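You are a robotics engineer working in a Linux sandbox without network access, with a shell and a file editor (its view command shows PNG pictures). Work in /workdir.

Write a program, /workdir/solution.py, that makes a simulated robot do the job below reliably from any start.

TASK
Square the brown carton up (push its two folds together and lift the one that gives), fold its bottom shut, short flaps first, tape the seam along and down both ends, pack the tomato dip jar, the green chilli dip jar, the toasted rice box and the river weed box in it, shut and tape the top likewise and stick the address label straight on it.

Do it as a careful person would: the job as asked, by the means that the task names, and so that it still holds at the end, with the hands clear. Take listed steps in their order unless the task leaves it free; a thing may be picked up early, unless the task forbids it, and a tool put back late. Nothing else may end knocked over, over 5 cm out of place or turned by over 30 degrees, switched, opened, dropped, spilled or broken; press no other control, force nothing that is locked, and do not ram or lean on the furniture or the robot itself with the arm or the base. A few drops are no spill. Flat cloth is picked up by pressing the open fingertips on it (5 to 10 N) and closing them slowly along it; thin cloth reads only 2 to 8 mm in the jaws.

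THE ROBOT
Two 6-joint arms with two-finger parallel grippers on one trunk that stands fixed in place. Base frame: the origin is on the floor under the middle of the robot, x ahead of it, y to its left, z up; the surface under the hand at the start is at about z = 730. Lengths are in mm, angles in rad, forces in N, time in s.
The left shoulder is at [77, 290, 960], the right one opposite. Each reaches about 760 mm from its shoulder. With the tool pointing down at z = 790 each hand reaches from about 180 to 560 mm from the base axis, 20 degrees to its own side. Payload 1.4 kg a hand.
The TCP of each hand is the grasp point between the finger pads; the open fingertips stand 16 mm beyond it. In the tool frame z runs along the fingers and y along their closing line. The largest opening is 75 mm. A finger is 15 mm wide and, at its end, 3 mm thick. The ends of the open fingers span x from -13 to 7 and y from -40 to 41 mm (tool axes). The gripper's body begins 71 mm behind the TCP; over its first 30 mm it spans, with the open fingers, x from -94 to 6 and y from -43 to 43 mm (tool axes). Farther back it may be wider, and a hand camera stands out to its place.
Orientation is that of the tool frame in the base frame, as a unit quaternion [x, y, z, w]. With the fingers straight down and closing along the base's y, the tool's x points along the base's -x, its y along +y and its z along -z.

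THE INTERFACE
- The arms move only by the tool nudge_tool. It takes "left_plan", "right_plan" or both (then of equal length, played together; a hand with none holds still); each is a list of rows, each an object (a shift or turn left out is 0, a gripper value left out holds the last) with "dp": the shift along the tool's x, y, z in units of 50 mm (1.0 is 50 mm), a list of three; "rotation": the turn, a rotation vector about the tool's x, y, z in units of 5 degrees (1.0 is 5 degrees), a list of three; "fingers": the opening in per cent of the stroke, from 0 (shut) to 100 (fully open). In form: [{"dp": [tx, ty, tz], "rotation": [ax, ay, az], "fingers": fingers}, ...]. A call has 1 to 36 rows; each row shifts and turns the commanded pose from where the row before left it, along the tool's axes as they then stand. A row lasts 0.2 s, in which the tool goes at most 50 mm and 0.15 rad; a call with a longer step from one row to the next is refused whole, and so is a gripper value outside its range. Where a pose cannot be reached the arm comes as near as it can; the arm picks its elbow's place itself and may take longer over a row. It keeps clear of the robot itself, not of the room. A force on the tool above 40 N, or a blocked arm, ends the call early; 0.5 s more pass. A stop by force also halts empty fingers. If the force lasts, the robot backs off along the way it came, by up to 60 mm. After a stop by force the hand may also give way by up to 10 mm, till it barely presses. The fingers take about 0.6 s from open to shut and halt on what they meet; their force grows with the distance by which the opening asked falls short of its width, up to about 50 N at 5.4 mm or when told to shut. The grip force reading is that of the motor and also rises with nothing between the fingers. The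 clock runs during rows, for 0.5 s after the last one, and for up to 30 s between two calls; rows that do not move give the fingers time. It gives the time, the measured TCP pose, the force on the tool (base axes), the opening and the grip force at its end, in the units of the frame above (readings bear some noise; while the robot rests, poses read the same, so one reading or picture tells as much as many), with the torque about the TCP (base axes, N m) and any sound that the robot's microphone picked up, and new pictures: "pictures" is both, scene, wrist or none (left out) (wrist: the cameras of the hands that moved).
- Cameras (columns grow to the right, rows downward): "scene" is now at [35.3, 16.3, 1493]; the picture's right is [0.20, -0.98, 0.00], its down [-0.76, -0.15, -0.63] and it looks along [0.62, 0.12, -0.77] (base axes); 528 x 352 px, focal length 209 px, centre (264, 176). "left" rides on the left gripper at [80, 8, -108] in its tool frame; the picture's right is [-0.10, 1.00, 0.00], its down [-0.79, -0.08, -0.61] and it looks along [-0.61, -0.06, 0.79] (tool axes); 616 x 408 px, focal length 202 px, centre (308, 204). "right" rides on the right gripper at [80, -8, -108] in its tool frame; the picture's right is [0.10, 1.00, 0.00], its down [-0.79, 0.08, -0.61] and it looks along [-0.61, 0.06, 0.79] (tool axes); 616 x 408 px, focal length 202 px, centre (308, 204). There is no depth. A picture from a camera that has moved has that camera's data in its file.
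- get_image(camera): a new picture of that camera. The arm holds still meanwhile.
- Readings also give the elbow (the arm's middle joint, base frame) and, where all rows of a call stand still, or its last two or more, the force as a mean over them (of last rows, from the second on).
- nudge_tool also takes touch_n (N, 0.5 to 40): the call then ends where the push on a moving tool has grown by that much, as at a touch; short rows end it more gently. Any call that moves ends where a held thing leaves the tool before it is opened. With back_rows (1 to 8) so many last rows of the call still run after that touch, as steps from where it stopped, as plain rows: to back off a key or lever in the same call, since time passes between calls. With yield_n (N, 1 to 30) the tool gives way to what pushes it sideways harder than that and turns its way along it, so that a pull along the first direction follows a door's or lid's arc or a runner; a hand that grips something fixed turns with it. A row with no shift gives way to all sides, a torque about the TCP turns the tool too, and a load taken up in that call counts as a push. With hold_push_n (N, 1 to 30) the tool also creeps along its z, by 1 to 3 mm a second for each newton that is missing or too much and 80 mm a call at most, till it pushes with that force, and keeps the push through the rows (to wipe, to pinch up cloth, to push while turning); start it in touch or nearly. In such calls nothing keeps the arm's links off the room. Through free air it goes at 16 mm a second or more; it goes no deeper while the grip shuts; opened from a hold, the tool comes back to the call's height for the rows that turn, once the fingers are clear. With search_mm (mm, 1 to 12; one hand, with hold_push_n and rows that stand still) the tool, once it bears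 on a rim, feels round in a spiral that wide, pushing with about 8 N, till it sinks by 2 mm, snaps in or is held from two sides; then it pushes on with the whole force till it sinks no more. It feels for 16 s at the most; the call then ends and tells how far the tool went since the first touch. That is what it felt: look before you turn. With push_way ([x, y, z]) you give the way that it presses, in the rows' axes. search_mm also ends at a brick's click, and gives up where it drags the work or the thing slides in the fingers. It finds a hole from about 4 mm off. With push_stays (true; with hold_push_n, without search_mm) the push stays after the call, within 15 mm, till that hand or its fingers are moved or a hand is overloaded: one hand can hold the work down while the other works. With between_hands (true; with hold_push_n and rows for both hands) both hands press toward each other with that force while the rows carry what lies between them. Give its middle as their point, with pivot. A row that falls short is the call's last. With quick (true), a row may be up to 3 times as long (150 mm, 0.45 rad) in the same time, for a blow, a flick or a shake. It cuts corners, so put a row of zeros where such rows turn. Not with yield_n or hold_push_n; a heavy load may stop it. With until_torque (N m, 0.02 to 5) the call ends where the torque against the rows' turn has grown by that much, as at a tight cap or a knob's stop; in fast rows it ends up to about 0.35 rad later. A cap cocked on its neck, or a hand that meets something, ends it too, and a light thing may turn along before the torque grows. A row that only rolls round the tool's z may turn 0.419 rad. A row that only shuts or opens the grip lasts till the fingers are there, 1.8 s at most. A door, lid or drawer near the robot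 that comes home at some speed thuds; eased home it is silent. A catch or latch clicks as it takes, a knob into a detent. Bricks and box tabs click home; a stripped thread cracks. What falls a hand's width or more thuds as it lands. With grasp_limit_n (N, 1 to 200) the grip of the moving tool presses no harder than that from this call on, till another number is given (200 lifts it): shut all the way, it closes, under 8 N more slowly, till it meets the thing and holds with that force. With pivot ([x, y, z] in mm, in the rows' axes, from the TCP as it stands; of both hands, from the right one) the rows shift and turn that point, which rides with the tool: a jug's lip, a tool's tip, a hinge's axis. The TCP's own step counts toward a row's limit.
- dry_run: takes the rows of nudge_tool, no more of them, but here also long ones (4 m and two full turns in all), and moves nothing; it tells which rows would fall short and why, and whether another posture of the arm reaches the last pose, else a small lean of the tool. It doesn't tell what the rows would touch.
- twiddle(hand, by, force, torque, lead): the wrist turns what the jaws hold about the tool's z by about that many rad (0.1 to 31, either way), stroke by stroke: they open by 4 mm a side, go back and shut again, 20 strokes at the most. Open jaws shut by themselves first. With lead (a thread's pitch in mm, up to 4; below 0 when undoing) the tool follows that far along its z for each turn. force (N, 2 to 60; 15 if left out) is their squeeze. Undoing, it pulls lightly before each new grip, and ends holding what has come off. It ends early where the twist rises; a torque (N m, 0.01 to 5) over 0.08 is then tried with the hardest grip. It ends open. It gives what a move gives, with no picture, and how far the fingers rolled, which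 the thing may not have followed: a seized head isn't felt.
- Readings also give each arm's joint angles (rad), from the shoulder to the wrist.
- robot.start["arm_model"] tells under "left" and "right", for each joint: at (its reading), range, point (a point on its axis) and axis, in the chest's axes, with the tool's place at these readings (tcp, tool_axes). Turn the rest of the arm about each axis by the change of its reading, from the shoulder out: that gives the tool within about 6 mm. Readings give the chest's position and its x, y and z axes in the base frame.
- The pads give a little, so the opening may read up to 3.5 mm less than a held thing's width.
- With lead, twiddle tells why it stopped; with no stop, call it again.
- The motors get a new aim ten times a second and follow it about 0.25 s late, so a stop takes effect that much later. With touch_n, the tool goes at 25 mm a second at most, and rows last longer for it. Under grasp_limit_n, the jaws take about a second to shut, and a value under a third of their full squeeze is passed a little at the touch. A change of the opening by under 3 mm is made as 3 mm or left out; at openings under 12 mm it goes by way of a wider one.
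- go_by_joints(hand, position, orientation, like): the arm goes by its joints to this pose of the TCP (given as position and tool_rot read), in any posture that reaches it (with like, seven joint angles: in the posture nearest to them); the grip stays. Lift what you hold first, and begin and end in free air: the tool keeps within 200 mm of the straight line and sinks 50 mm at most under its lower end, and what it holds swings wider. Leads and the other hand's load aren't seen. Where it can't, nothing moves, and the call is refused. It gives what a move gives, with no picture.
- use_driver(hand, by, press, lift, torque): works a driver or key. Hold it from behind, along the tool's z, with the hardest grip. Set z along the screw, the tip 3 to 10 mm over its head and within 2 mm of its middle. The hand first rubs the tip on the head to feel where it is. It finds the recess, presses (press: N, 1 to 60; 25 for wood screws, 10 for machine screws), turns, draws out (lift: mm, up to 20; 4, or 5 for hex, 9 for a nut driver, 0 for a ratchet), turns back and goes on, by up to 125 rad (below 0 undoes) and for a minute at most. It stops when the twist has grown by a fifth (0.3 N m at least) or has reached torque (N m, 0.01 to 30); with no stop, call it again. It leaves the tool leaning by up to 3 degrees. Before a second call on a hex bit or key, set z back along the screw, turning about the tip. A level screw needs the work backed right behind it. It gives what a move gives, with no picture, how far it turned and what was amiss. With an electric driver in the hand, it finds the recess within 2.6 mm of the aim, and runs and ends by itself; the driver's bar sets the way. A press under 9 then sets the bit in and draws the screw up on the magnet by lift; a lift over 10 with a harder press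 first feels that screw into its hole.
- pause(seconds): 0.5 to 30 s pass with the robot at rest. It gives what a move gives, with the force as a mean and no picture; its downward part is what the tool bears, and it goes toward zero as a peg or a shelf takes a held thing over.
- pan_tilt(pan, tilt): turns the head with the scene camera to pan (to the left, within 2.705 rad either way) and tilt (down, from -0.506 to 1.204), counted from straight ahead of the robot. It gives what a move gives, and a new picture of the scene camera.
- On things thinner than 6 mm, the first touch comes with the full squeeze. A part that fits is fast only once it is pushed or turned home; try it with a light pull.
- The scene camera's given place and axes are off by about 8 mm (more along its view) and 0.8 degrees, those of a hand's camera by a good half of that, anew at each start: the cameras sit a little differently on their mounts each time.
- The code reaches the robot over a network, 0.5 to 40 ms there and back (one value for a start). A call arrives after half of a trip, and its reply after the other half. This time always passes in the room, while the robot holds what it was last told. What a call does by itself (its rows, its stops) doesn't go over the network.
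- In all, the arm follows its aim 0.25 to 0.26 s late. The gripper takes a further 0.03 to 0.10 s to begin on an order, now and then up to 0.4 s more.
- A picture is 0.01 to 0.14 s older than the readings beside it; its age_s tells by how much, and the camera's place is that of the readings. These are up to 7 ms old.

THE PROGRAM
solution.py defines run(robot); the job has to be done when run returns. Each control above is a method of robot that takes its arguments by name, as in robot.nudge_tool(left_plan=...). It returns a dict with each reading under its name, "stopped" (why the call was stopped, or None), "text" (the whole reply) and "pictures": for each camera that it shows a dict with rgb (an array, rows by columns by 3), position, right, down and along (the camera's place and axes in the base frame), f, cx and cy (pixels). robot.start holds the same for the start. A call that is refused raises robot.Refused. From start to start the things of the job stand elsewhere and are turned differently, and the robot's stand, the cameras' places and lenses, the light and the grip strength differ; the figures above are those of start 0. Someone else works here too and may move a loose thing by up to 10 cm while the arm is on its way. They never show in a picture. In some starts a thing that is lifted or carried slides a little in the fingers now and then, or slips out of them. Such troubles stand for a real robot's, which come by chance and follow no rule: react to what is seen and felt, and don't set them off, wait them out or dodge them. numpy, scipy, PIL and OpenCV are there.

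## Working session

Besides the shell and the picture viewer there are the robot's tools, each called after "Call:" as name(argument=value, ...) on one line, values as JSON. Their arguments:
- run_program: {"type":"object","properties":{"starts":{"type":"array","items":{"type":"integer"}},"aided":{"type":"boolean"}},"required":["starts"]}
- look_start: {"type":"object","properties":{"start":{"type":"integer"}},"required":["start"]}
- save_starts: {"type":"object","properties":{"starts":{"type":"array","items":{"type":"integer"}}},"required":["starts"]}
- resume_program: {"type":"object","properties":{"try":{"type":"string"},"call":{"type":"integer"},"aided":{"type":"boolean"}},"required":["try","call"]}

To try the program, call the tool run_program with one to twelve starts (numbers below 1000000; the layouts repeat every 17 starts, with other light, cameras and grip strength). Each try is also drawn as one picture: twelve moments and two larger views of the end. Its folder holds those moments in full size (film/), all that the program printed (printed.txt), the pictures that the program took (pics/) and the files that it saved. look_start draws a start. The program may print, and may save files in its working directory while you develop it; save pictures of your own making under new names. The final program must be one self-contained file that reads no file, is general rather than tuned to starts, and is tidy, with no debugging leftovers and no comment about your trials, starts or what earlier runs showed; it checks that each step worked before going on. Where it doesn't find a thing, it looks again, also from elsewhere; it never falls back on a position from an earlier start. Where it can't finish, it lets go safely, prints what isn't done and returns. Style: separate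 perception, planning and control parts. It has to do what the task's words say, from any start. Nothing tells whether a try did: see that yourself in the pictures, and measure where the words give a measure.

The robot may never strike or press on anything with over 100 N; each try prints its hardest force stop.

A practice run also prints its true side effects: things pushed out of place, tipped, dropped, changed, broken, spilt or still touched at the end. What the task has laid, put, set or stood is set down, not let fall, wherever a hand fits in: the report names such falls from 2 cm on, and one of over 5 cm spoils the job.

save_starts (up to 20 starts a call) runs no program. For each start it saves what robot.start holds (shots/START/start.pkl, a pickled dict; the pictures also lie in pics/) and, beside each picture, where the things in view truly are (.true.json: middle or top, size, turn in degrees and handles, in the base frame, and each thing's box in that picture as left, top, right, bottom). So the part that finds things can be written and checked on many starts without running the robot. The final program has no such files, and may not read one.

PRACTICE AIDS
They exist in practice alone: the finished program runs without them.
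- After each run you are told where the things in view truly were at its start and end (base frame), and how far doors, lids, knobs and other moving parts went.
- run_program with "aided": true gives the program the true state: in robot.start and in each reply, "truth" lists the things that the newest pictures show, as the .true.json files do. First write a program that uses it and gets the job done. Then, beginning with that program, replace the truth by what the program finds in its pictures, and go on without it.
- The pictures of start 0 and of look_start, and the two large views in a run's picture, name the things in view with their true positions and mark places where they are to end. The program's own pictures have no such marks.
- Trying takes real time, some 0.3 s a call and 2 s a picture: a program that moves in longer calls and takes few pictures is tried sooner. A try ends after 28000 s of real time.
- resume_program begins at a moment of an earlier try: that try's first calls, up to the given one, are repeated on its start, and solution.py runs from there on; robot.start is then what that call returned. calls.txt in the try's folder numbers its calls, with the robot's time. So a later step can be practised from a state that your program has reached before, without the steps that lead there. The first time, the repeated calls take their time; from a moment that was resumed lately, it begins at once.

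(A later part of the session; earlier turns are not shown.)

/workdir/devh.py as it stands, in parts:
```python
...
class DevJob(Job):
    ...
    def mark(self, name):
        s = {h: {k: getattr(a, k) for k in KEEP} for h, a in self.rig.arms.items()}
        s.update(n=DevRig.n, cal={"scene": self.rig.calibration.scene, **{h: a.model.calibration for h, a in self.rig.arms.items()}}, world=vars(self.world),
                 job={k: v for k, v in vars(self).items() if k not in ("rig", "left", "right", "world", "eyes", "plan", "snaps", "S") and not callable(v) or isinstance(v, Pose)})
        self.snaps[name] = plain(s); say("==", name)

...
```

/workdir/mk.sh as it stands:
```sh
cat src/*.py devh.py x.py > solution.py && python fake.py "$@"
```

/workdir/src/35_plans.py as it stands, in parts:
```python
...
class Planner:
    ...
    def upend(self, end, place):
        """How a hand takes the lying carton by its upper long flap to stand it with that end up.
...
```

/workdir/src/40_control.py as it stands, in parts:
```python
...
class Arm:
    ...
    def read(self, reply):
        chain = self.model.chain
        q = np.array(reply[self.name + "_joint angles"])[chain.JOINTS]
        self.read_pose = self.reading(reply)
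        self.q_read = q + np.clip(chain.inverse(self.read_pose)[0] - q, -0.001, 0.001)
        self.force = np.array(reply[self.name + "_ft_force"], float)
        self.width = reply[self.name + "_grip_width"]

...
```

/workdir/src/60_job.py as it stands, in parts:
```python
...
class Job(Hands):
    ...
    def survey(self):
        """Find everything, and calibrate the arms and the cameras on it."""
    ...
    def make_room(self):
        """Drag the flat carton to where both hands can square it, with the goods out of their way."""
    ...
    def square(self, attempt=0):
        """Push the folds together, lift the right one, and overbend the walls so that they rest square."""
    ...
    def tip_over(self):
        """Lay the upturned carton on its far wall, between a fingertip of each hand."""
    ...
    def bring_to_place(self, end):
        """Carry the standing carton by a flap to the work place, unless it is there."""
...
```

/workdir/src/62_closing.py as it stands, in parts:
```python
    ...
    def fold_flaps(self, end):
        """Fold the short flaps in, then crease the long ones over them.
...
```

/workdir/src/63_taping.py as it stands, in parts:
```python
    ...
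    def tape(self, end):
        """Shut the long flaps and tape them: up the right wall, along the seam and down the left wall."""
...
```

```bash
cd /workdir && cat devh.py fake.py
```

```text
# ---------------------------------------------------------------- dev only
import pickle, os, sys, time, traceback
np.set_printoptions(precision=1, suppress=True, linewidth=200)
KEEP = ("command", "q_command", "q_goal", "lead", "push", "trim", "fingers", "load", "held", "holds", "adrift", "told_fingers", "read_pose", "q_read", "force", "width")
LOG, ARMS = [], {}


def plain(o):
    if isinstance(o, Arm): return ("Arm", o.name)
    if isinstance(o, Pose): return ("Pose", o.p.copy(), o.R.copy())
    if isinstance(o, dict): return {k: plain(v) for k, v in o.items()}
    if isinstance(o, (list, tuple)): return type(o)(plain(v) for v in o)
    if hasattr(o, "__dict__") and type(o).__name__ in globals(): return ("Obj", type(o).__name__, plain(vars(o)))
    return copy.deepcopy(o)


def unplain(o):
    if isinstance(o, tuple) and o and isinstance(o[0], str):
        if o[0] == "Arm": return ARMS[o[1]]
        if o[0] == "Pose": return Pose(o[1], o[2])
        if o[0] == "Obj":
            x = object.__new__(globals()[o[1]]); vars(x).update(unplain(o[2])); return x
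    if isinstance(o, dict): return {k: unplain(v) for k, v in o.items()}
    if isinstance(o, (list, tuple)): return type(o)(unplain(v) for v in o)
    return o


def log(*a): LOG.append(f"[{DevRig.n}] " + " ".join(map(str, a)))
def say(*a): log(*a); print(LOG[-1])


def describe(t):
    if t is None: return "None"
    o = f"{t.name[:6]} {t.pose.p.round(0)} yaw {heading(t.pose.R[:, 0]):.0f}"
    if isinstance(t, Carton):
        o += f" Y{(100 * t.pose.R[:, 1]).round(0)} sh {t.shear:.0f} " + " ".join(f"{w[0].upper()}{e[0]}={a:.0f}" for (w, e), a in t.flaps.items() if abs(a) > 2.5)
    return o


def true_carton(seen):
    T = {tuple(k.split()[2:4]): t for k, t in seen.items() if k.startswith("brown carton") and "inside" not in k}
    if len(T) < 3: return None
    c = Carton(Pose(), 90)
    for k, t in T.items():
        if k in c.flaps: c.flaps[k] = t["now"]
        if k[1:] == ("wall",): c.shear = 180 - t["now"] if k[0] == "back" else t["now"]
    P = c.panels(); A = [P[k or ("front", "wall")].pose.p for k in T]; B = [t["centre"] for t in T.values()]
    for k, t in T.items():
        if k in c.flaps: A.append(c.flap(*k).p); B.append(t["pivot"])
    A, B = np.array(A), np.array(B, float)
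    R = Rotation.align_vectors(B - B.mean(0), A - A.mean(0))[0].as_matrix()
    return c.at(Pose(B.mean(0) - R @ A.mean(0), R))


class DevRig(Rig):
    n = 0

    def __init__(self, robot):
        super().__init__(robot); ARMS.update(self.arms); self.views, self.seen = [], {}

    def call(self, control, **k):
        r = super().call(control, **k); DevRig.n += 1; self.last = r
        if r.get("truth"): self.seen = {t["name"]: t for t in r["truth"]}
        for l in r["text"].split("\n"):
            if l and not l.startswith(("stopped", "taken", "time", "left_", "right_", "chest", "head", "pictures", "left joints", "right joints", "truth")) and "so far" not in l: log("   >>", l[:200])
        if r.get("stopped"): log("   STOP", r["stopped"][:200])
        return r

    def play(self, steps, options):
        try: super().play(steps, options)
        finally: log("    ", *[f"{a.name[0].upper()} {a.pose(FINGERTIP).round(0)} lag{(a.goal(FINGERTIP) - a.pose(FINGERTIP)).round(0)}" + f" p{a.push.round(0)} F{a.force.round(0)}" * bool(a.push.any()) + f" w{a.width:.1f}" for a in steps])

    def look(self, camera):
        v = super().look(camera)
        self.views.append(plain(dict({k: x for k, x in vars(v).items() if k != "cache"}, n=self.n, truth=self.last.get("truth"))))
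        return v


class DevJob(Job):
    def __init__(self, robot):
        real, self.snaps = robot.start, {}
        self.S = int(os.getcwd().split("start")[-1].split("/")[0]) if "start" in os.getcwd() else START
        if RESUME:
            self.snaps = pickle.load(open(f"/workdir/runs/{RESUME[0].replace('*', str(self.S))}/snaps.pkl", "rb"))
            robot.start = self.snaps["start"]
        self.snaps["start"] = robot.start
        super().__init__(DevRig(robot)); robot.start = real
        if RESUME:
            s = unplain(self.snaps[RESUME[1]]); DevRig.n = s["n"]
            self.snaps = {k: v for k, v in self.snaps.items() if k == "start" or v["n"] <= s["n"]}
            for h, a in self.rig.arms.items(): vars(a).update(s[h]); a.model.calibration = s["cal"][h]
            self.rig.calibration.scene = s["cal"]["scene"]; vars(self.world).update(s["world"]); vars(self).update(s["job"])
        find = self.eyes.find

        def logged(thing, *arms, **k):
            seen = find(thing, *arms, **k); t = ""
            if isinstance(thing, Carton): t = describe(true_carton(self.rig.seen))
            else: t = [(v["centre"], v["yaw"], v["tilt"]) for n, v in self.rig.seen.items() if n.endswith(thing.name)]
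            log("find", [a.name for a in arms], describe(seen), "| moved", seen and (seen.pose.p - thing.pose.p).round(0), "| TRUE", t)
            return seen
        self.eyes.find = logged

    def mark(self, name):
        s = {h: {k: getattr(a, k) for k in KEEP} for h, a in self.rig.arms.items()}
        s.update(n=DevRig.n, cal={"scene": self.rig.calibration.scene, **{h: a.model.calibration for h, a in self.rig.arms.items()}}, world=vars(self.world),
                 job={k: v for k, v in vars(self).items() if k not in ("rig", "left", "right", "world", "eyes", "plan", "snaps", "S") and not callable(v) or isinstance(v, Pose)})
        self.snaps[name] = plain(s); say("==", name)

    def peek(self, tag="", cam="scene"):
        self.rig.look(cam); log(tag, "TRUE", describe(true_carton(self.rig.seen)))

    def save(self):
        pickle.dump(self.snaps, open("snaps.pkl", "wb")); pickle.dump(self.rig.views, open("views.pkl", "wb"))
        open("log.txt", "w").write("\n".join(LOG) + "\n"); print("calls", DevRig.n)


def _trace(cls, *names):
    for name in names:
        def wrapped(self, *a, _f=getattr(cls, name), _n=name, **k):
            t = time.process_time(); r = _f(self, *a, **k)
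            log("plan", _n, f"{time.process_time() - t:.1f}s", brief(r)); return r
        setattr(cls, name, wrapped)


def brief(r):
    if isinstance(r, Pose): return f"<{r.p.round(0)} x{(100 * r.R[:, 0]).round(0)} z{(100 * r.R[:, 2]).round(0)}>"
    if isinstance(r, Hold): return f"Hold({r.arm.name} {brief(r.pose)} {r.opening})"
    if isinstance(r, Touch): return f"Touch({r.point} z{(100 * r.R[:, 2]).round(0)} x{(100 * r.R[:, 0]).round(0)})"
    if isinstance(r, Fold): return f"Fold({r.wall} {r.along} z{(100 * r.R[:, 2]).round(0)} x{(100 * r.R[:, 0]).round(0)})"
    if isinstance(r, Stroke): return f"Stroke({brief(r.hold)} {r.last[0][2]})"
    if isinstance(r, dict): return " ".join(brief(v) for v in r.values())
    if isinstance(r, (list, tuple)): return " ".join(brief(v) for v in r)
    return str(r)


_trace(ClosingPlanner, "crease", "fold", "flap_turn", "shutting")
_trace(PackingPlanner, "packing", "staging")
_trace(TapingPlanner, "stroke", "gun_turn", "steadying")
_trace(Planner, *[n for n, f in vars(Planner).items() if callable(f) and not isinstance(f, staticmethod) and n not in
                  ("__init__", "other", "space", "lookouts", "press", "picks", "free_spots", "fold_demands", "squaring_room", "work_room", "pick_demand", "carry", "stopovers", "tipping")])


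def run(robot):
    j = DevJob(robot)
    try: main(j)
    except Exception as e:
        log(traceback.format_exc()); say("!!", repr(e), *[f"{f.name}:{f.lineno}" for f in traceback.extract_tb(e.__traceback__)[2:]])
        j.snaps["fail"] = dict(n=DevRig.n, world=plain(vars(j.world)))
    finally: j.save()


RESUME = None
START = 5
"""kinematic stand-in with stub eyes: fake.py [starts] [v]; catches errors and unreachable poses before a real run"""
import pickle,os,numpy as np,sys,io,contextlib,time
os.makedirs('/tmp/fk',exist_ok=True); os.chdir('/tmp/fk')
src=compile(open('/workdir/solution.py').read(),'solution.py','exec')
def one(S):
    g={}; exec(src,g); Pose,Rot=g['Pose'],g['Rotation']; S=g['START']=g['START'] if S is None else S
    class F:
        class Refused(Exception): pass
        def __init__(s):
            s.start=pickle.load(open(f'/workdir/shots/{S%17}/start.pkl','rb')); s.r=dict(s.start,stopped=None,text='',truth=None)
        def rep(s):
            r=dict(s.r)
            for h,a in g['ARMS'].items():
                q=s.q.setdefault(h,a.q_command); c=s.c.setdefault(h,a.command); q=q-s.lead.get(h,0)
                P=a.model.chain.forward(q); r[h+'_position']=P.p; r[h+'_tool_rot']=Rot.from_matrix(P.R).as_quat(); r[h+'_joint angles']=np.insert(q,2,0); r[h+'_grip_width']=s.w.setdefault(h,a.width)
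            return r
        q,c,w,lead={},{},{},{}
        def nudge_tool(s,**k):
            s.rep(); fr=sys._getframe(); names=[]
            while fr: names.append(fr.f_code.co_name); ends=fr.f_locals['ends'] if fr.f_code.co_name=='play' and 'ends' in fr.f_locals else locals().get('ends'); fr=fr.f_back
            for h,a in g['ARMS'].items():
                for row in k.get(h+'_plan',[]):
                    s.c[h]=s.c[h]*Pose(np.array(row['dp'])*50,g['exp_rot'](np.radians(np.array(row['rotation'])*5))); s.q[h]=a.model.chain.inverse(s.c[h])[0]
                    if 'fingers' in row: s.w[h]=row['fingers']*.75 or (21.8 if 'take_gun' in names else 45 if 'pick' in names else 2.7 if 'grip_card' in names else s.w[h]*(a.holds is not None))
                if a in ends: s.lead[h]=(ends[a][3]+a.carrying(ends[a][2]))/1.13
            return s.rep()
        def go_by_joints(s,hand,position,orientation,like):
            s.rep(); a=g['ARMS'][hand]; s.c[hand]=Pose(position,Rot.from_quat(orientation).as_matrix()); s.q[hand]=a.model.chain.inverse(s.c[hand])[0]; return s.rep()
        def __getattr__(s,n): return lambda **k: s.rep()
    def find(self,thing,*a,**k): return self.world.put(thing)
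    def survey(j):
        W=pickle.load(open('/workdir/worlds.pkl','rb')); vars(j.world).update(g['unplain'](W[S%17 if S%17 in W else 5])); j.park(j.left,j.right)
        j.place=j.plan.work_place()
    g['Eyes'].find=find; g['Eyes'].check_grip=lambda *a:None; g['Job'].survey=survey; g['FAKE']=True
    if 'fake_patches' in g: g['fake_patches']()
    o=io.StringIO(); t=time.time()
    with contextlib.redirect_stdout(o): g['run'](F())
    L=o.getvalue().strip().split('\n'); os.replace('log.txt',f'/tmp/fk/log{S}.txt'); os.replace('snaps.pkl',f'/tmp/fk/snaps{S}.pkl')
    print(S,f'{time.time()-t:.0f}s',*(L if 'v' in sys.argv else [l for l in L if '!!' in l] or ['ok',L[-1]]))
for S in [int(a) for a in sys.argv[1:] if a.isdigit()] or (range(17) if 'all' in sys.argv else [None]): one(S)
```

```bash
cd /workdir && python - <<'E'
import re
s=open('devh.py').read()
s=s.replace('''+ f" w{a.width:.1f}" for a in steps])''','''+ f" w{a.width:.1f}" + f" J{np.abs(a.q_command - a.q_read)[3:].max():.2f}" * bool(np.abs(a.q_command - a.q_read)[3:].max() > .11) for a in steps])''')
open('devh.py','w').write(s)
E
cat > x.py <<'E'
RESUME=('099_start*','packed')
def main(j):
    j.fold_flaps('top'); j.mark('folded2'); j.tape('top')
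E
./mk.sh; grep -n " J0" /tmp/fk/log5.txt | cut -c1-190 | head -50; grep -n "" runs/100_start5/log.txt | tail -42 | cut -c1-200
```

```text
5 4s ok calls 884
37:[758]      L [507. -58. 882.] lag[-0. -0.  0.] p[-1.  2. -4.] F[ 1. -1. -0.] w2.7 J0.12 R [ 563. -169.  800.] lag[1. 1. 1.] p[ 1. -2. -5.] F[-0.  1. -0.] w0.0
38:[759]      L [507. -58. 882.] lag[-0. -0.  0.] p[-2.  2. -4.] F[ 1. -1. -0.] w2.7 J0.14 R [ 565. -171.  793.] lag[1. 1. 1.] p[ 2. -2. -5.] F[-0.  1. -0.] w0.0
39:[760]      L [507. -57. 882.] lag[-0. -0.  0.] p[-2.  3. -4.] F[ 1. -1. -0.] w2.7 J0.15 R [ 566. -172.  786.] lag[1. 1. 1.] p[ 2. -3. -5.] F[-0.  1. -0.] w0.0
40:[761]      L [507. -57. 882.] lag[-0. -0.  0.] p[-3.  3. -4.] F[ 1. -1. -0.] w2.7 J0.16 R [ 569. -175.  780.] lag[1. 1. 1.] p[ 3. -3. -4.] F[-0.  1. -0.] w0.0
41:[762]      L [507. -57. 882.] lag[-1. -1. -0.] p[-3.  4. -4.] F[ 1. -1. -0.] w2.7 J0.18 R [ 573. -178.  775.] lag[0. 0. 1.] p[ 3. -4. -4.] F[-0.  1. -0.] w0.0
42:[763]      L [507. -57. 882.] lag[-1. -0. -0.] p[-4.  5. -4.] F[ 1. -1. -0.] w2.7 J0.19 R [ 578. -184.  769.] lag[-0.  0.  0.] p[ 4. -5. -3.] F[-0.  1. -0.] w0.0
103:[811]      L [ 460. -121.  833.] lag[-0. -0. -0.] p[ 0. -0. -8.] F[ 1. -1. -0.] w24.0 J0.12
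104:[812]      L [ 460. -121.  833.] lag[-0. -0. -0.] p[  0.   0. -10.] F[ 1. -1. -0.] w24.0 J0.13
107:[814]      L [ 460. -121.  833.] lag[-0. -0. -0.] p[  0.   0. -10.] F[ 1. -1. -0.] w24.0 J0.13 R [ 636. -311.  972.] lag[-0. -0. -1.] w21.8
108:[815]      L [ 460. -121.  833.] lag[-0. -0. -0.] p[  0.   0. -10.] F[ 1. -1. -0.] w24.0 J0.13 R [ 621. -292.  972.] lag[-0. -0. -1.] w21.8
109:[816]      L [ 460. -121.  833.] lag[-0. -0. -0.] p[  0.  -0. -10.] F[ 1. -1. -0.] w24.0 J0.13 R [ 621. -292.  972.] lag[-0. -0. -1.] p[-0.  0.  0.] F[-0.  1. -0.] w21.8
110:[817]      L [ 460. -121.  833.] lag[-0. -0. -0.] p[  0.  -1. -10.] F[ 1. -1. -0.] w24.0 J0.12 R [ 621. -292.  972.] lag[-0. -1. -1.] p[-1.  1.  0.] F[-0.  1. -0.] w21.8
111:[818]      L [ 460. -121.  833.] lag[-0. -0. -0.] p[  1.  -1. -10.] F[ 1. -1. -0.] w24.0 J0.11 R [ 621. -291.  972.] lag[-0. -1. -1.] p[-1.  1.  0.] F[-0.  1. -0.] w21.8
116:[823]      L [ 460. -121.  832.] lag[ 0. -0.  0.] p[  2.  -2. -10.] F[ 1. -1. -0.] w24.0 R [ 620. -292.  971.] lag[ 0. -0. -0.] p[-3.  3.  0.] F[-0.  1. -0.] w21.8 J0.12
117:[824]      L [ 460. -121.  832.] lag[ 0. -0.  0.] p[  2.  -3. -10.] F[ 1. -1. -0.] w24.0 R [ 620. -292.  971.] lag[ 0. -0. -0.] p[-3.  3.  0.] F[-0.  1. -0.] w21.8 J0.13
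118:[825]      L [ 460. -121.  832.] lag[ 0. -0.  0.] p[  2.  -3. -10.] F[ 1. -1. -0.] w24.0 R [ 620. -292.  971.] lag[ 0. -0. -0.] p[-3.  4.  0.] F[-0.  1. -0.] w21.8 J0.14
119:[826]      L [ 460. -121.  832.] lag[ 0. -0.  0.] p[  2.  -3. -10.] F[ 1. -1. -0.] w24.0 R [ 620. -292.  971.] lag[ 0. -0.  0.] p[-3.  4.  0.] F[-0.  1. -0.] w21.8 J0.15
120:[827]      L [ 460. -121.  832.] lag[ 0. -0.  0.] p[  2.  -3. -10.] F[ 1. -1. -0.] w24.0 R [ 620. -292.  995.] lag[ 0. -0. -0.] p[-3.  4.  0.] F[-0.  1. -0.] w21.8 J0.15
121:[828]      L [ 460. -121.  832.] lag[ 0. -0.  0.] p[  2.  -3. -10.] F[ 1. -1. -0.] w24.0 R [ 620. -292. 1018.] lag[ 0. -0. -0.] p[-3.  4.  0.] F[-0.  1. -0.] w21.8 J0.15
122:[829]      L [ 460. -121.  832.] lag[ 0. -0.  0.] p[  2.  -3. -10.] F[ 1. -1. -0.] w24.0 R [ 620. -292. 1018.] lag[ 0. -0. -0.] p[-3.  4.  0.] F[-0.  1. -0.] w21.8 J0.13
123:[830]      L [ 460. -121.  832.] lag[ 0. -0.  0.] p[  2.  -2. -10.] F[ 1. -1. -0.] w24.0 R [ 620. -292. 1019.] lag[ 0. -0. -0.] p[-2.  3.  0.] F[-0.  1. -0.] w21.8 J0.11
126:[833]      L [ 460. -121.  833.] lag[-0. -0. -0.] p[  0.  -1. -10.] F[ 1. -1. -0.] w24.0 J0.12 R [ 621. -292. 1019.] lag[-0. -1. -1.] p[-1.  1.  0.] F[-0.  1. -0.] w21.8
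127:[834]      L [ 460. -121.  833.] lag[-0. -0. -0.] p[  0.   0. -10.] F[ 1. -1. -0.] w24.0 J0.13 R [ 621. -292. 1019.] lag[-0. -0. -1.] w21.8
128:[835]      L [ 460. -121.  833.] lag[-0. -0. -0.] p[  0.   0. -10.] F[ 1. -1. -0.] w24.0 J0.13 R [ 622. -294. 1056.] lag[-0. -0. -1.] w21.8
129:[836]      L [ 460. -121.  833.] lag[-0. -0. -0.] p[  0.   0. -10.] F[ 1. -1. -0.] w24.0 J0.13 R [ 606. -274. 1056.] lag[-0. -0. -1.] w21.8
130:[837]      L [ 460. -121.  833.] lag[-0. -0. -0.] p[  0.   0. -10.] F[ 1. -1. -0.] w24.0 J0.13 R [ 606. -274. 1044.] lag[-0. -0. -1.] w21.8
131:[838]      L [ 460. -121.  833.] lag[-0. -0. -0.] p[  0.  -0. -10.] F[ 1. -1. -0.] w24.0 J0.13 R [ 606. -274. 1044.] lag[-0. -0. -1.] p[-0.  0. -3.] F[-0.  1. -0.] w21.8
132:[839]      L [ 460. -121.  833.] lag[-0. -0. -0.] p[  0.  -0. -10.] F[ 1. -1. -0.] w24.0 J0.13 R [ 606. -274. 1043.] lag[-0.  0.  1.] p[-0.  0. -6.] F[-0.  1. -0.] w21.8
133:[840]      L [ 460. -121.  833.] lag[-0. -0. -0.] p[  0.  -0. -10.] F[ 1. -1. -0.] w24.0 J0.13 R [ 573. -234. 1046.] lag[-0.  0.  1.] p[-0.  0. -6.] F[-0.  1. -0.] w21.8
134:[841]      L [ 460. -121.  833.] lag[-0. -0. -0.] p[  0.  -0. -10.] F[ 1. -1. -0.] w24.0 J0.13 R [ 539. -192. 1049.] lag[0. 0. 1.] p[-0.  0. -6.] F[-0.  1. -0.] w21.8
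156:[863]      L [ 485. -105.  834.] lag[-0. -0.  0.] p[-2.  2. -8.] F[ 1. -1. -0.] w0.0 J0.12 R [317.  82. 931.] lag[-0.  0.  0.] p[ 3. -3. -0.] F[-0.  1. -0.] w21.8
157:[864]      L [ 485. -105.  834.] lag[-0. -0. -0.] p[-2.  3. -9.] F[ 1. -1. -0.] w0.0 J0.14 R [317.  82. 931.] lag[-0.  0.  0.] p[ 3. -4. -0.] F[-0.  1. -0.] w21.8 J0.11
158:[865]      L [ 485. -105.  834.] lag[-0. -0. -0.] p[ -2.   3. -10.] F[ 1. -1. -0.] w0.0 J0.16 R [317.  82. 931.] lag[-0.  0.  0.] p[ 3. -4. -0.] F[-0.  1. -0.] w21.8 J0.13
159:[866]      L [ 485. -105.  834.] lag[-0. -0. -0.] p[ -2.   3. -10.] F[ 1. -1. -0.] w0.0 J0.16 R [322.  75. 919.] lag[-0.  0.  0.] p[ 3. -4. -0.] F[-0.  1. -0.] w21.8 J0.13
160:[867]      L [ 485. -105.  834.] lag[-0. -0. -0.] p[ -2.   3. -10.] F[ 1. -1. -0.] w0.0 J0.16 R [328.  68. 906.] lag[-0.  0.  0.] p[ 3. -4. -0.] F[-0.  1. -0.] w21.8 J0.14
161:[868]      L [ 485. -105.  834.] lag[-0. -0.  0.] p[-2.  2. -8.] F[ 1. -1. -0.] w0.0 J0.12 R [328.  68. 906.] lag[-0.  0.  0.] p[ 3. -3. -0.] F[-0.  1. -0.] w21.8 J0.11
44:[779]      L [507. -56. 885.] lag[-1. -1. -3.] p[ 0.  0. -4.] F[-1.  1.  4.] w2.4 R [ 567. -173.  824.] lag[-1.  2. -0.] p[-0. -0. -5.] F[ 1. -0.  5.] w0.0
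45:[780]      L [508. -56. 885.] lag[-3. -1. -3.] p[-1.  1. -4.] F[-0.  0.  5.] w2.4 R [ 569. -177.  813.] lag[-4.  7. -2.] p[ 1. -1. -5.] F[ 0. -0.  4.] w0.0
46:[781]      L [509. -56. 887.] lag[-3. -1. -5.] p[-2.  2. -4.] F[-2.  1.  5.] w2.4 R [ 562. -181.  789.] lag[ 4. 11.  9.] p[ 2. -2. -5.] F[-2.  1.  3.] w0.0
47:[782]      L [509. -57. 887.] lag[-3.  0. -5.] p[-2.  3. -4.] F[ 2. -1.  6.] w2.4 R [ 557. -190.  768.] lag[13. 15. 19.] p[ 2. -3. -4.] F[-3.  1.  2.] w0.0
48:[783]    STOP stopped in row 4 (left hand): the arm was blocked; the commanded pose is now the measured one
49:[783]      L [507. -54. 882.] lag[0. 0. 0.] w2.4 R [ 563. -193.  761.] lag[0. 0. 0.] w0.0
50:[783] Traceback (most recent call last):
51:  File "solution.py", line 2993, in run
52:    try: main(j)
53:         ~~~~^^^
54:  File "solution.py", line 3005, in main
55:    j.fold_flaps('top'); j.peek(); j.mark('folded2')
56:    ~~~~~~~~~~~~^^^^^^^
57:  File "solution.py", line 2634, in fold_flaps
58:    self.leave_flap(self.push_flap("right", end, plan.OVERBENT, (52, 44)))
59:                    ~~~~~~~~~~~~~~^^^^^^^^^^^^^^^^^^^^^^^^^^^^^^^^^^^^^^^
60:  File "solution.py", line 2683, in push_flap
61:    self.bear({arm: Go(pose, push=push),
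62:    ~~~~~~~~~^^^^^^^^^^^^^^^^^^^^^^^^^^^
63:               holder: Go(push=-push * (1, 1, 0) - 3.5 * Z, at=holder.goal.local(pose.p) / 2)}, speed=25)
64:               ^^^^^^^^^^^^^^^^^^^^^^^^^^^^^^^^^^^^^^^^^^^^^^^^^^^^^^^^^^^^^^^^^^^^^^^^^^^^^^^^^^^^^^^^^^
65:  File "solution.py", line 2242, in bear
66:    self.rig.bear(**{arm.name: leg for arm, leg in legs.items()}, **options)
67:    ~~~~~~~~~~~~~^^^^^^^^^^^^^^^^^^^^^^^^^^^^^^^^^^^^^^^^^^^^^^^^^^^^^^^^^^^
68:  File "solution.py", line 2120, in bear
69:    self.move(speed=speed, **{arm.name: Go(arms[arm].to and pose.towards(arms[arm].to, part), arms[arm].opening,
70:    ~~~~~~~~~^^^^^^^^^^^^^^^^^^^^^^^^^^^^^^^^^^^^^^^^^^^^^^^^^^^^^^^^^^^^^^^^^^^^^^^^^^^^^^^^^^^^^^^^^^^^^^^^^^^
71:                                           push + (arms[arm].push - push) * part, arms[arm].at)
72:                                           ^^^^^^^^^^^^^^^^^^^^^^^^^^^^^^^^^^^^^^^^^^^^^^^^^^^^
73:                              for arm, (pose, push) in before.items()})
74:                              ^^^^^^^^^^^^^^^^^^^^^^^^^^^^^^^^^^^^^^^^^
75:  File "solution.py", line 2029, in move
76:    self.play({arm: rows[first:first + 36] for arm, rows in steps.items()}, options)
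77:    ~~~~~~~~~^^^^^^^^^^^^^^^^^^^^^^^^^^^^^^^^^^^^^^^^^^^^^^^^^^^^^^^^^^^^^^^^^^^^^^^
78:  File "solution.py", line 2918, in play
79:    try: super().play(steps, options)
80:         ~~~~~~~~~~~~^^^^^^^^^^^^^^^^
81:  File "solution.py", line 2092, in play
82:    raise Trouble(f"a move ended early: {stopped}")
83:<run_path>.Trouble: a move ended early: stopped in row 4 (left hand): the arm was blocked; the commanded pose is now the measured one
84:
85:[783] !! Trouble('a move ended early: stopped in row 4 (left hand): the arm was blocked; the commanded pose is now the measured one') fold_flaps:2634 push_flap:2683 bear:2242 bear:2120 move:2029 pl
```

```bash
cd /workdir && grep -n "Fold(right" -A22 runs/092_start5/log.txt | cut -c1-210 | head -36; echo; grep -n "Fold(right" -A16 runs/100_start5/log.txt | cut -c1-210; grep -n "def pushed_to" -B22 -A22 src/10_geometry.py
```

```text
38:[232] plan fold 0.3s Fold(right -52.0 z[ 35.  35. -87.] x[ 45. -88. -17.])
39-[233]      R [ 584. -200.  953.] lag[-0.  2. -4.] w0.0
40-[234]  TRUE carton [ 495. -159.  854.] yaw -53 Y[  -0.    0. -100.] sh 87 Rb=51 Bb=-8 Lb=50
41-[236] find ['right'] carton [ 491. -161.  854.] yaw -53 Y[  -1.    0. -100.] sh 87 Rb=52 Bb=-9 Bt=-3 Lb=51 | moved [2. 1. 1.] | TRUE carton [ 495. -159.  854.] yaw -53 Y[  -0.    0. -100.] sh 87 Rb=51 Bb=-8 
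42-[237]      R [ 585. -200.  951.] lag[ 1.  1. -1.] w0.0
43-[238]  TRUE carton [ 495. -159.  854.] yaw -53 Y[  -0.    0. -100.] sh 87 Rb=51 Bb=-8 Lb=50
44-[239]      R [ 588. -200.  950.] lag[-1.  1. -0.] w0.0
45-[240]  TRUE carton [ 495. -159.  854.] yaw -53 Y[  -0.    0. -100.] sh 87 Rb=51 Bb=-8 Lb=50
46-[241]      R [ 588. -199.  950.] lag[-1. -0. -1.] w0.0
47-[242]  TRUE carton [ 495. -159.  854.] yaw -53 Y[  -0.    0. -100.] sh 87 Rb=51 Bb=-8 Lb=50
48-[243]      R [ 583. -190.  933.] lag[-1. -1.  5.] w0.0
49-[244]  TRUE carton [ 495. -159.  854.] yaw -52 Y[  -0.    0. -100.] sh 87 Rb=51 Bb=-8 Lb=50
50-[245]      L [520. -60. 960.] lag[-1. -1. -1.] p[ 0. -0. -1.] F[-0.  2.  2.] w2.6 R [ 582. -189.  930.] lag[-2. -0.  4.] p[-0.  0. -0.] F[ 1. -0.  1.] w0.0
51-[246]  TRUE carton [ 495. -159.  854.] yaw -52 Y[  -0.   -0. -100.] sh 87 Rb=54 Bb=-8 Lb=50
52-[247]      L [520. -60. 962.] lag[-1. -1. -3.] p[ 0. -0. -2.] F[-0.  2.  3.] w2.6 R [ 579. -186.  925.] lag[-0. -0.  5.] p[-0.  0. -1.] F[-0. -0.  1.] w0.0
53-[248]  TRUE carton [ 495. -159.  854.] yaw -52 Y[  -0.    0. -100.] sh 87 Rb=60 Bb=-8 Lb=50
54-[249]      L [520. -60. 964.] lag[-2. -1. -4.] p[ 0. -1. -4.] F[-0.  2.  6.] w2.6 R [ 576. -183.  922.] lag[ 0. -1.  5.] p[-0.  1. -1.] F[ 2. -1.  0.] w0.0
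55-[250]  TRUE carton [ 495. -159.  854.] yaw -52 Y[  -0.    0. -100.] sh 87 Rb=65 Bb=-8 Lb=50
56-[251]      L [520. -60. 964.] lag[-2. -1. -4.] p[ 0. -1. -4.] F[0. 1. 5.] w2.6 R [ 574. -179.  907.] lag[-0. -1.  1.] p[-0.  1. -3.] F[-0. -1.  3.] w0.0
57-[252]  TRUE carton [ 495. -159.  854.] yaw -52 Y[  -0.    0. -100.] sh 87 Rb=82 Bb=-8 Lb=50
58-[253]      L [520. -60. 964.] lag[-2. -1. -5.] p[-0.  0. -4.] F[1. 1. 4.] w2.6 R [ 574. -178.  896.] lag[-2.  1.  1.] p[ 0. -0. -5.] F[ 0. -0.  5.] w0.0
59-[254]  TRUE carton [ 496. -160.  854.] yaw -53 Y[  -0.    0. -100.] sh 88 Rb=98 Bb=-8 Lb=50
60-[255]      L [521. -60. 965.] lag[-3. -2. -6.] p[-1.  1. -4.] F[ 1. -2.  4.] w2.6 R [ 576. -184.  885.] lag[-5.  8. -2.] p[ 1. -1. -5.] F[-0. -0.  5.] w0.0

33:[767] plan fold 0.3s Fold(right -52.0 z[ 35.  35. -87.] x[ 46. -87. -17.])
34-[768]      R [ 580. -193.  879.] lag[ 2.  1. -2.] w0.0
35-[770] find ['right'] carton [ 490. -160.  780.] yaw -51 Y[  1.  -0. 100.] sh 90 Fb=90 Rb=90 Rt=49 Bb=90 Lb=90 Lt=55 | moved [ 0. -0.  0.] | TRUE carton [ 495. -158.  780.] yaw -52 Y[  0.   0. 100.] sh 90 Rb=
36-[771]      R [ 581. -193.  878.] lag[ 2. -0. -1.] w0.0
37-[772]      R [ 584. -193.  878.] lag[-1. -0. -1.] w0.0
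38-[773]      R [ 584. -193.  877.] lag[-1. -0. -0.] w0.0
39-[774]      R [ 578. -187.  864.] lag[-2.  1.  1.] w0.0
40-[775]      L [506. -55. 882.] lag[-0. -2.  0.] p[ 0. -0. -1.] F[-1.  1.  1.] w2.4 R [ 574. -184.  857.] lag[1. 1. 4.] p[-0.  0. -0.] F[-2. -0. -1.] w0.0
41-[776]      L [506. -56. 883.] lag[-0. -1. -1.] p[ 0. -0. -2.] F[-1.  1.  4.] w2.4 R [ 572. -181.  854.] lag[1. 1. 4.] p[-0.  0. -1.] F[-0. -0.  0.] w0.0
42-[777]      L [507. -56. 884.] lag[-1. -1. -2.] p[ 1. -1. -4.] F[-1.  2.  5.] w2.4 R [ 570. -178.  850.] lag[1. 0. 4.] p[-1.  1. -1.] F[2. 0. 1.] w0.0
43-[778]      L [507. -56. 885.] lag[-1. -0. -3.] p[ 1. -1. -4.] F[-1.  2.  4.] w2.4 R [ 566. -173.  834.] lag[ 1. -0.  3.] p[-1.  1. -3.] F[ 2. -0.  2.] w0.0
44-[779]      L [507. -56. 885.] lag[-1. -1. -3.] p[ 0.  0. -4.] F[-1.  1.  4.] w2.4 R [ 567. -173.  824.] lag[-1.  2. -0.] p[-0. -0. -5.] F[ 1. -0.  5.] w0.0
45-[780]      L [508. -56. 885.] lag[-3. -1. -3.] p[-1.  1. -4.] F[-0.  0.  5.] w2.4 R [ 569. -177.  813.] lag[-4.  7. -2.] p[ 1. -1. -5.] F[ 0. -0.  4.] w0.0
46-[781]      L [509. -56. 887.] lag[-3. -1. -5.] p[-2.  2. -4.] F[-2.  1.  5.] w2.4 R [ 562. -181.  789.] lag[ 4. 11.  9.] p[ 2. -2. -5.] F[-2.  1.  3.] w0.0
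47-[782]      L [509. -57. 887.] lag[-3.  0. -5.] p[-2.  3. -4.] F[ 2. -1.  6.] w2.4 R [ 557. -190.  768.] lag[13. 15. 19.] p[ 2. -3. -4.] F[-3.  1.  2.] w0.0
48-[783]    STOP stopped in row 4 (left hand): the arm was blocked; the commanded pose is now the measured one
49-[783]      L [507. -54. 882.] lag[0. 0. 0.] w2.4 R [ 563. -193.  761.] lag[0. 0. 0.] w0.0
544-        """The frame on the middle of the shut upper end: x runs along the seam to the left, z up."""
545-        return Pose(self.pose((0, self.ENDS[end] * self.HALF[1], 0)), axes(Z, -self.pose.R[:, 0]))
546-
547-    def floor(self):
548-        """The frame on the middle of the upright carton's floor: x runs along it to the right, z up."""
549-        return on_table(*self.pose.p[:2], heading(self.pose.R[:, 0]), 2 * self.CARD)
550-
551-    @staticmethod
552-    def long_walls(end):
553-        """The near and the far wall of the carton at the work place, with that end up."""
554-        return ("front", "back")[::-Carton.ENDS[end]]
555-
556-    @staticmethod
557-    def rest_after(angle):
558-        """The angle that a flap springs back to after it was bent."""
559-        return 0.6 * np.sign(angle) * max(0, abs(angle) - 10)
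560-
561-    @staticmethod
562-    def bending_force(angle, rest):
563-        """The force near a short flap's edge that bends it from its rest to an angle."""
564-        return 0.4 + 0.1 * min(angle - rest, 0.4 * angle + 6)
565-
566:    def pushed_to(self, name, end, tool):
567-        """The angle to which the shut fingers at a pose have pushed a flap."""
568-        _, out, inward = self.flap(name, end, 0).local(tool(FINGER)).T
569-        reach = np.hypot(out, inward)
570-        angles = np.degrees(np.arctan2(inward, out) + self.CARD / 2 / reach)
571-        return wrap(angles[reach <= max(self.FLAP, reach.min() + 1)] - 90).max() + 90
572-
573-    def gripped_at(self, name, end, tool):
574-        """The angle of a flap that lies between the pads of a tool."""
575-        _, out, inward = self.flap(name, end, 0).R.T @ tool.R[:, 1]
576-        return (np.degrees(np.arctan2(-out, inward)) + 60) % 180 - 60
577-
578-    def outline(self):
579-        """Points round the flat carton, in its frame."""
580-        x, y = grid(np.linspace(-105, 255, 9), np.linspace(-123, 123, 7))
581-        return np.column_stack([x, y, 0 * x + 6 - self.HALF[2]])[(np.abs(x - 75) > 179) | (np.abs(y) > 122)]
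582-
583-    @property
584-    def shape(self):
585-        return list(self.panels().values())
586-
587-    marks = shape
```

```bash
cd /workdir && sed -n 61,84p runs/092_start5/log.txt | cut -c1-210; grep -n "class Carton" -A112 src/10_geometry.py | sed -n 1,112p
```

```text
[256]  TRUE carton [ 496. -160.  854.] yaw -53 Y[  -0.    0. -100.] sh 88 Rb=113 Bb=-8 Lb=50
[257]      L [522. -59. 965.] lag[-3. -3. -6.] p[-2.  2. -4.] F[ 2. -1.  6.] w2.6 R [ 564. -188.  853.] lag[ 9. 10. 15.] p[ 2. -2. -5.] F[-2.  1.  2.] w0.0
[258]  TRUE carton [ 496. -160.  854.] yaw -52 Y[   0.   -0. -100.] sh 87 Rb=138 Bb=-8 Lb=50
[259]      L [523. -58. 967.] lag[-4. -3. -8.] p[-3.  4. -4.] F[ 2. -3.  4.] w2.6 R [ 576. -209.  832.] lag[ 7. 20. 14.] p[ 3. -4. -3.] F[0. 2. 0.] w0.0
[260]  TRUE carton [ 515. -179.  854.] yaw -52 Y[   0.    0. -100.] sh 97 Rb=161 Bb=-8 Lb=50
[261]      L [521. -59. 964.] lag[-2. -2. -4.] p[-0. -0. -4.] F[ 1. -0.  4.] w2.6 R [ 573. -172.  932.] lag[-0. -1.  7.] w0.0
[262]  TRUE carton [ 506. -170.  854.] yaw -52 Y[   0.   -0. -100.] sh 92 Rb=87 Bb=-8 Lb=50
[262] plan fold 0.1s Fold(left -30.0 z[  7.  28. -96.] x[-84. -50. -21.])
[263]      R [ 423. -120.  947.] lag[-1. -1.  2.] w0.0
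[264]  TRUE carton [ 506. -170.  854.] yaw -52 Y[  -0.    0. -100.] sh 92 Rb=87 Bb=-8 Lb=50
[267] find ['right'] carton [ 503. -171.  854.] yaw -52 Y[  -0.    0. -100.] sh 92 Rb=96 Bb=-8 Lb=51 | moved [  8. -11.   0.] | TRUE carton [ 505. -170.  854.] yaw -52 Y[  -0.    0. -100.] sh 92 Rb=87 Bb=-8 Lb=
[268]      R [ 429. -130.  949.] lag[ 1.  0. -1.] w0.0
[269]  TRUE carton [ 505. -170.  854.] yaw -52 Y[  -0.    0. -100.] sh 92 Rb=87 Bb=-8 Lb=50
[270]      R [ 435. -137.  939.] lag[ 0.  0. -3.] w0.0
[271]  TRUE carton [ 505. -170.  854.] yaw -52 Y[  -0.    0. -100.] sh 92 Rb=87 Bb=-8 Lb=50
[272]      L [520. -60. 963.] lag[-2. -2. -4.] p[-1.  1. -4.] F[-1.  0.  4.] w2.6 R [ 441. -144.  926.] lag[-1.  1.  0.] p[ 1. -1. -1.] F[ 1. -1.  1.] w0.0
[273]  TRUE carton [ 506. -170.  854.] yaw -52 Y[  -0.   -0. -100.] sh 92 Rb=87 Bb=-8 Lb=63
[274]      L [520. -60. 964.] lag[-2. -2. -4.] p[-1.  1. -4.] F[-1. -0.  4.] w2.6 R [ 444. -148.  915.] lag[-0.  1. -0.] p[ 1. -1. -3.] F[0. 1. 2.] w0.0
[275]  TRUE carton [ 506. -170.  854.] yaw -52 Y[  -0.    0. -100.] sh 92 Rb=87 Bb=-8 Lb=77
[276]      L [521. -59. 963.] lag[-2. -2. -4.] p[-0.  0. -4.] F[-0.  0.  3.] w2.6 R [ 444. -149.  898.] lag[ 1. -0.  4.] p[ 0. -0. -4.] F[0. 1. 4.] w0.0
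[277]  TRUE carton [ 506. -170.  854.] yaw -52 Y[  -0.    0. -100.] sh 92 Rb=87 Bb=-8 Lb=94
[278]      L [520. -60. 963.] lag[-2. -2. -4.] p[ 1. -1. -4.] F[-1.  1.  4.] w2.6 R [ 443. -147.  888.] lag[ 3. -3.  2.] p[-1.  1. -5.] F[ 0. -0.  4.] w0.0
[279]  TRUE carton [ 506. -170.  854.] yaw -52 Y[  -0.    0. -100.] sh 92 Rb=87 Bb=-8 Lb=105
[280]      L [481. -92. 947.] lag[-1.  0. -9.] p[-0. -0. -4.] F[-0. -0.  4.] w2.6
470:class Carton(Thing):
471-    """The carton. Its frame lies in the middle of the squared walls: x runs from the
472-    left wall to the right, y from the bottom to the top, z from front to back."""
473-    LENGTH, WIDTH, CARD, FLAP = 210.0, 150.0, 3.5, 75.0
474-    HINGE = {"front": 48.0, "right": 44.5, "back": 48.0, "left": 44.5}
475-    ENDS = {"bottom": -1, "top": 1}
476-    HALF = vec(LENGTH / 2 + CARD, 48 + CARD / 2, WIDTH / 2 + CARD)
477-    FLAT, WEIGHT = 2.1, 1.0
478-    taped = ()
479-
480-    def __init__(self, pose=on_table(0, 0, 0, HALF[2] + 2.2), shear=FLAT):
481-        self.name, self.paints, self.turns = "carton", ["card", "tape"], range(0, 180, 6)
482-        self.pose, self.shear = pose, shear
483-        self.flaps = {(wall, end): 0.0 for wall in self.HINGE for end in self.ENDS}
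484-
485-    def folded(self, flaps=(), shear=None):
486-        other = copy.copy(self)
487-        other.flaps, other.shear = {**self.flaps, **dict(flaps)}, self.shear if shear is None else shear
488-        return other
489-
490-    def changed(self, change):
491-        """After the pose, a change may go on with the shear and the eight flaps."""
492-        other = super().changed(change)
493-        if len(change) == 6:
494-            return other
495-        return other.folded({key: angle + step for (key, angle), step in zip(self.flaps.items(), change[7:])
496-                             if key[1] not in self.taped}, self.shear + change[6] * (not self.taped))
497-
498-    def sealed(self, end):
499-        other = self.folded({(wall, end): 90 for wall in self.HINGE}, 90)
500-        other.taped = (*self.taped, end)
501-        return other
502-
503-    def corners(self):
504-        """The four upright creases: front left, front right, back right, back left."""
505-        a, b = vec(-self.LENGTH / 2, 0, -self.WIDTH / 2), vec(self.LENGTH / 2, 0, -self.WIDTH / 2)
506-        side = self.WIDTH * vec(cos(self.shear), 0, sin(self.shear))
507-        return [a, b, b + side, a + side]
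508-
509-    def wall(self, name):
510-        """A wall's frame in the carton's: x along it, y up it, z inward. Also its length."""
511-        corners, i = self.corners(), list(self.HINGE).index(name)
512-        a, b = corners[i], corners[(i + 1) % 4]
513-        R = ry(-(0, self.shear, 180, self.shear + 180)[i])
514-        return Pose((a + b) / 2 - R[:, 2] * self.CARD / 2, R), norm(b - a)
515-
516-    def hinge(self, name, end, angle=None):
517-        sign = self.ENDS[end]
518-        angle = self.flaps[name, end] if angle is None else angle
519-        return Pose((0, sign * self.HINGE[name], 0), np.diag([sign, sign, 1.0]) @ rx(angle))
520-
521-    def flap(self, name, end, angle=None):
522-        """A flap's frame in the room: at its hinge, y out along it, z to its inner face."""
523-        return self.pose * self.wall(name)[0] * self.hinge(name, end, angle)
524-
525-    def panels(self):
526-        """The twelve boards as solids in the carton's frame."""
527-        panels = {}
528-        for name, hinge in self.HINGE.items():
529-            frame, length = self.wall(name)
530-            panels[name, "wall"] = Solid(frame, (length, 2 * hinge, self.CARD))
531-            for end in self.ENDS:
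532-                panels[name, end] = Solid(frame * self.hinge(name, end) * Pose((0, self.FLAP / 2, 0)),
533-                                          (length - 2 * self.CARD, self.FLAP, self.CARD))
534-        return panels
535-
536-    LOOSE = np.concatenate([[10, 10, 2], np.radians([1.5, 1.5, 6]), [6], [6] * 8])
537-
538-    def standing(self, place, end):
539-        """Its pose on a place with that end up: the bottom while all is open, or the top once the bottom is shut."""
540-        height = self.HINGE["front"] + self.FLAP + 0.5 if end == "bottom" else self.HALF[1]
541-        return place * Pose(height * Z, rx(90 * self.ENDS[end]))
542-
543-    def seam(self, end):
544-        """The frame on the middle of the shut upper end: x runs along the seam to the left, z up."""
545-        return Pose(self.pose((0, self.ENDS[end] * self.HALF[1], 0)), axes(Z, -self.pose.R[:, 0]))
546-
547-    def floor(self):
548-        """The frame on the middle of the upright carton's floor: x runs along it to the right, z up."""
549-        return on_table(*self.pose.p[:2], heading(self.pose.R[:, 0]), 2 * self.CARD)
550-
551-    @staticmethod
552-    def long_walls(end):
553-        """The near and the far wall of the carton at the work place, with that end up."""
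554-        return ("front", "back")[::-Carton.ENDS[end]]
555-
556-    @staticmethod
557-    def rest_after(angle):
558-        """The angle that a flap springs back to after it was bent."""
559-        return 0.6 * np.sign(angle) * max(0, abs(angle) - 10)
560-
561-    @staticmethod
562-    def bending_force(angle, rest):
563-        """The force near a short flap's edge that bends it from its rest to an angle."""
564-        return 0.4 + 0.1 * min(angle - rest, 0.4 * angle + 6)
565-
566-    def pushed_to(self, name, end, tool):
567-        """The angle to which the shut fingers at a pose have pushed a flap."""
568-        _, out, inward = self.flap(name, end, 0).local(tool(FINGER)).T
569-        reach = np.hypot(out, inward)
570-        angles = np.degrees(np.arctan2(inward, out) + self.CARD / 2 / reach)
571-        return wrap(angles[reach <= max(self.FLAP, reach.min() + 1)] - 90).max() + 90
572-
573-    def gripped_at(self, name, end, tool):
574-        """The angle of a flap that lies between the pads of a tool."""
575-        _, out, inward = self.flap(name, end, 0).R.T @ tool.R[:, 1]
576-        return (np.degrees(np.arctan2(-out, inward)) + 60) % 180 - 60
577-
578-    def outline(self):
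579-        """Points round the flat carton, in its frame."""
580-        x, y = grid(np.linspace(-105, 255, 9), np.linspace(-123, 123, 7))
581-        return np.column_stack([x, y, 0 * x + 6 - self.HALF[2]])[(np.abs(x - 75) > 179) | (np.abs(y) > 122)]
```

```bash
cd /workdir && sed -i 's/np.abs(a.q_command - a.q_read)\[3:\].max():.2f}" \* bool(np.abs(a.q_command - a.q_read)\[3:\].max() > .11)/np.abs(a.q_command - a.q_read).max():.2f}@{np.abs(a.q_command - a.q_read).argmax()}" * bool(np.abs(a.q_command - a.q_read).max() > .11)/' devh.py && cat > x.py <<'E'
def main(j):
    j.survey(); j.make_room(); j.square(2); j.upend('bottom'); j.bring_to_place('bottom'); j.fold_flaps('bottom'); j.tape('bottom'); j.tip_over()
E
./mk.sh; grep -n " J0.1[4-9]\| J0.[2-9]" /tmp/fk/log5.txt | sed 's/lag\[[^]]*\]//g; s/F\[[^]]*\]//g' | cut -c1-150 | head -50; grep -n "GIVE\|STIFFNESS =\|FLEX =" src/10_geometry.py
```

```text
5 8s ok calls 260
48:[34]      L [437.  22. 727.]  p[ -0. -10.  -1.]  w0.0 J0.12@4 R [ 434. -350.  743.]  p[-0. 10. -1.]  w21.0 J0.15@4
49:[35]      L [436.  22. 727.]  p[ -0. -12.  -1.]  w0.0 J0.14@4 R [ 434. -350.  744.]  p[-0. 12. -1.]  w21.0 J0.17@4
50:[36]      L [436.  22. 727.]  p[ -0. -13.  -1.]  w0.0 J0.17@4 R [ 435. -350.  744.]  p[-0. 13. -1.]  w21.0 J0.20@4
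51:[37]      L [436.  22. 727.]  p[ -0. -15.  -1.]  w0.0 J0.19@4 R [ 435. -350.  744.]  p[-0. 15. -1.]  w21.0 J0.22@4
52:[38]      L [436.  22. 727.]  p[ -0. -17.  -1.]  w0.0 J0.21@4 R [ 435. -350.  745.]  p[-0. 17. -1.]  w21.0 J0.25@4
53:[39]      L [436.  23. 727.]  p[ -0. -19.  -1.]  w0.0 J0.24@4 R [ 435. -350.  745.]  p[-0. 19. -1.]  w21.0 J0.28@4
54:[40]      L [436.  23. 727.]  p[ -0. -20.  -1.]  w0.0 J0.26@4 R [ 435. -350.  745.]  p[-0. 20. -1.]  w21.0 J0.30@4
55:[41]      L [436.  23. 727.]  p[ -0. -22.  -1.]  w0.0 J0.28@4 R [ 435. -350.  746.]  p[-0. 22. -1.]  w21.0 J0.33@4
56:[42]      L [436.  23. 727.]  p[ -0. -24.  -1.]  w0.0 J0.31@4 R [ 435. -351.  746.]  p[-0. 24. -2.]  w21.0 J0.35@4
57:[43]      L [436.  23. 727.]  p[ -0. -22.  -1.]  w0.0 J0.28@4 R [ 435. -350.  748.]  p[-0. 22. -2.]  w21.0 J0.32@4
58:[44]      L [436.  23. 727.]  p[ -0. -20.  -1.]  w0.0 J0.26@4 R [ 435. -349.  750.]  p[-0. 20. -2.]  w21.0 J0.30@4
59:[45]      L [436.  23. 727.]  p[ -0. -18.  -1.]  w0.0 J0.23@4 R [ 435. -349.  752.]  p[-0. 18. -1.]  w21.0 J0.27@4
60:[46]      L [436.  22. 727.]  p[ -0. -17.  -1.]  w0.0 J0.21@4 R [ 435. -348.  755.]  p[-0. 17. -1.]  w21.0 J0.24@4
61:[47]      L [436.  22. 727.]  p[ -0. -15.  -1.]  w0.0 J0.18@4 R [ 435. -347.  757.]  p[-0. 15. -1.]  w21.0 J0.21@4
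62:[48]      L [436.  22. 727.]  p[ -0. -13.  -1.]  w0.0 J0.16@4 R [ 435. -347.  759.]  p[-0. 13. -1.]  w21.0 J0.19@4
63:[49]      L [436.  22. 727.]  p[ -0. -11.  -1.]  w0.0 J0.13@4 R [ 434. -343.  769.]  p[-0. 11. -1.]  w21.0 J0.16@4
143:[112]      L [513. -64. 960.]  p[-3.  4. -4.]  w2.7 J0.15@3 R [ 576. -183.  850.]  p[ 3. -4. -4.]  w0.0
144:[113]      L [513. -64. 960.]  p[-4.  5. -4.]  w2.7 J0.17@3 R [ 581. -190.  844.]  p[ 4. -5. -3.]  w0.0
176:[138]      R [ 447. -228.  976.]  p[-0. -0. -8.]  w0.0 J0.14@3
177:[139]      R [ 505. -183.  924.]  p[-0. -0. -8.]  w0.0 J0.14@3
178:[140]      R [ 508. -181.  901.]  p[-0. -0. -8.]  w0.0 J0.14@3
234:[187]      L [ 459. -120.  908.]  p[  2.  -3. -10.]  w24.0 R [ 616. -292. 1034.]  p[-3.  4.  0.]  w21.8 J0.14@4
235:[188]      L [ 459. -120.  908.]  p[  2.  -3. -10.]  w24.0 R [ 616. -292. 1059.]  p[-3.  4.  0.]  w21.8 J0.14@4
236:[189]      L [ 459. -120.  908.]  p[  2.  -3. -10.]  w24.0 R [ 616. -292. 1082.]  p[-3.  4.  0.]  w21.8 J0.14@4
270:[223]      L [ 470. -118.  908.]  p[-2.  2. -8.]  w0.0 J0.14@3 R [313.  96. 951.]  p[ 3. -3. -0.]  w21.8
271:[224]      L [ 470. -118.  909.]  p[-2.  3. -9.]  w0.0 J0.16@3 R [312.  96. 951.]  p[ 3. -4. -0.]  w21.8
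272:[225]      L [ 470. -118.  909.]  p[ -2.   3. -10.]  w0.0 J0.18@3 R [312.  96. 951.]  p[ 3. -4. -0.]  w21.8
273:[226]      L [ 470. -118.  909.]  p[ -2.   3. -10.]  w0.0 J0.18@3 R [315.  92. 940.]  p[ 3. -4. -0.]  w21.8
274:[227]      L [ 470. -118.  909.]  p[ -2.   3. -10.]  w0.0 J0.18@3 R [319.  88. 928.]  p[ 3. -4. -0.]  w21.8
275:[228]      L [ 470. -118.  908.]  p[-2.  2. -8.]  w0.0 J0.14@3 R [319.  88. 929.]  p[ 3. -3. -0.]  w21.8
247:    STIFFNESS = vec(80, 80, 80, 10.5, 10.5, 10.5)
248:    FLEX = 0.15 / STIFFNESS
249:    GIVE = 1 / STIFFNESS + FLEX
297:        return self.forward(q + self.torques(q, force, at) * self.GIVE)
302:        return np.linalg.inv(1000 * levers.T @ (levers * self.GIVE[:, None]))
```

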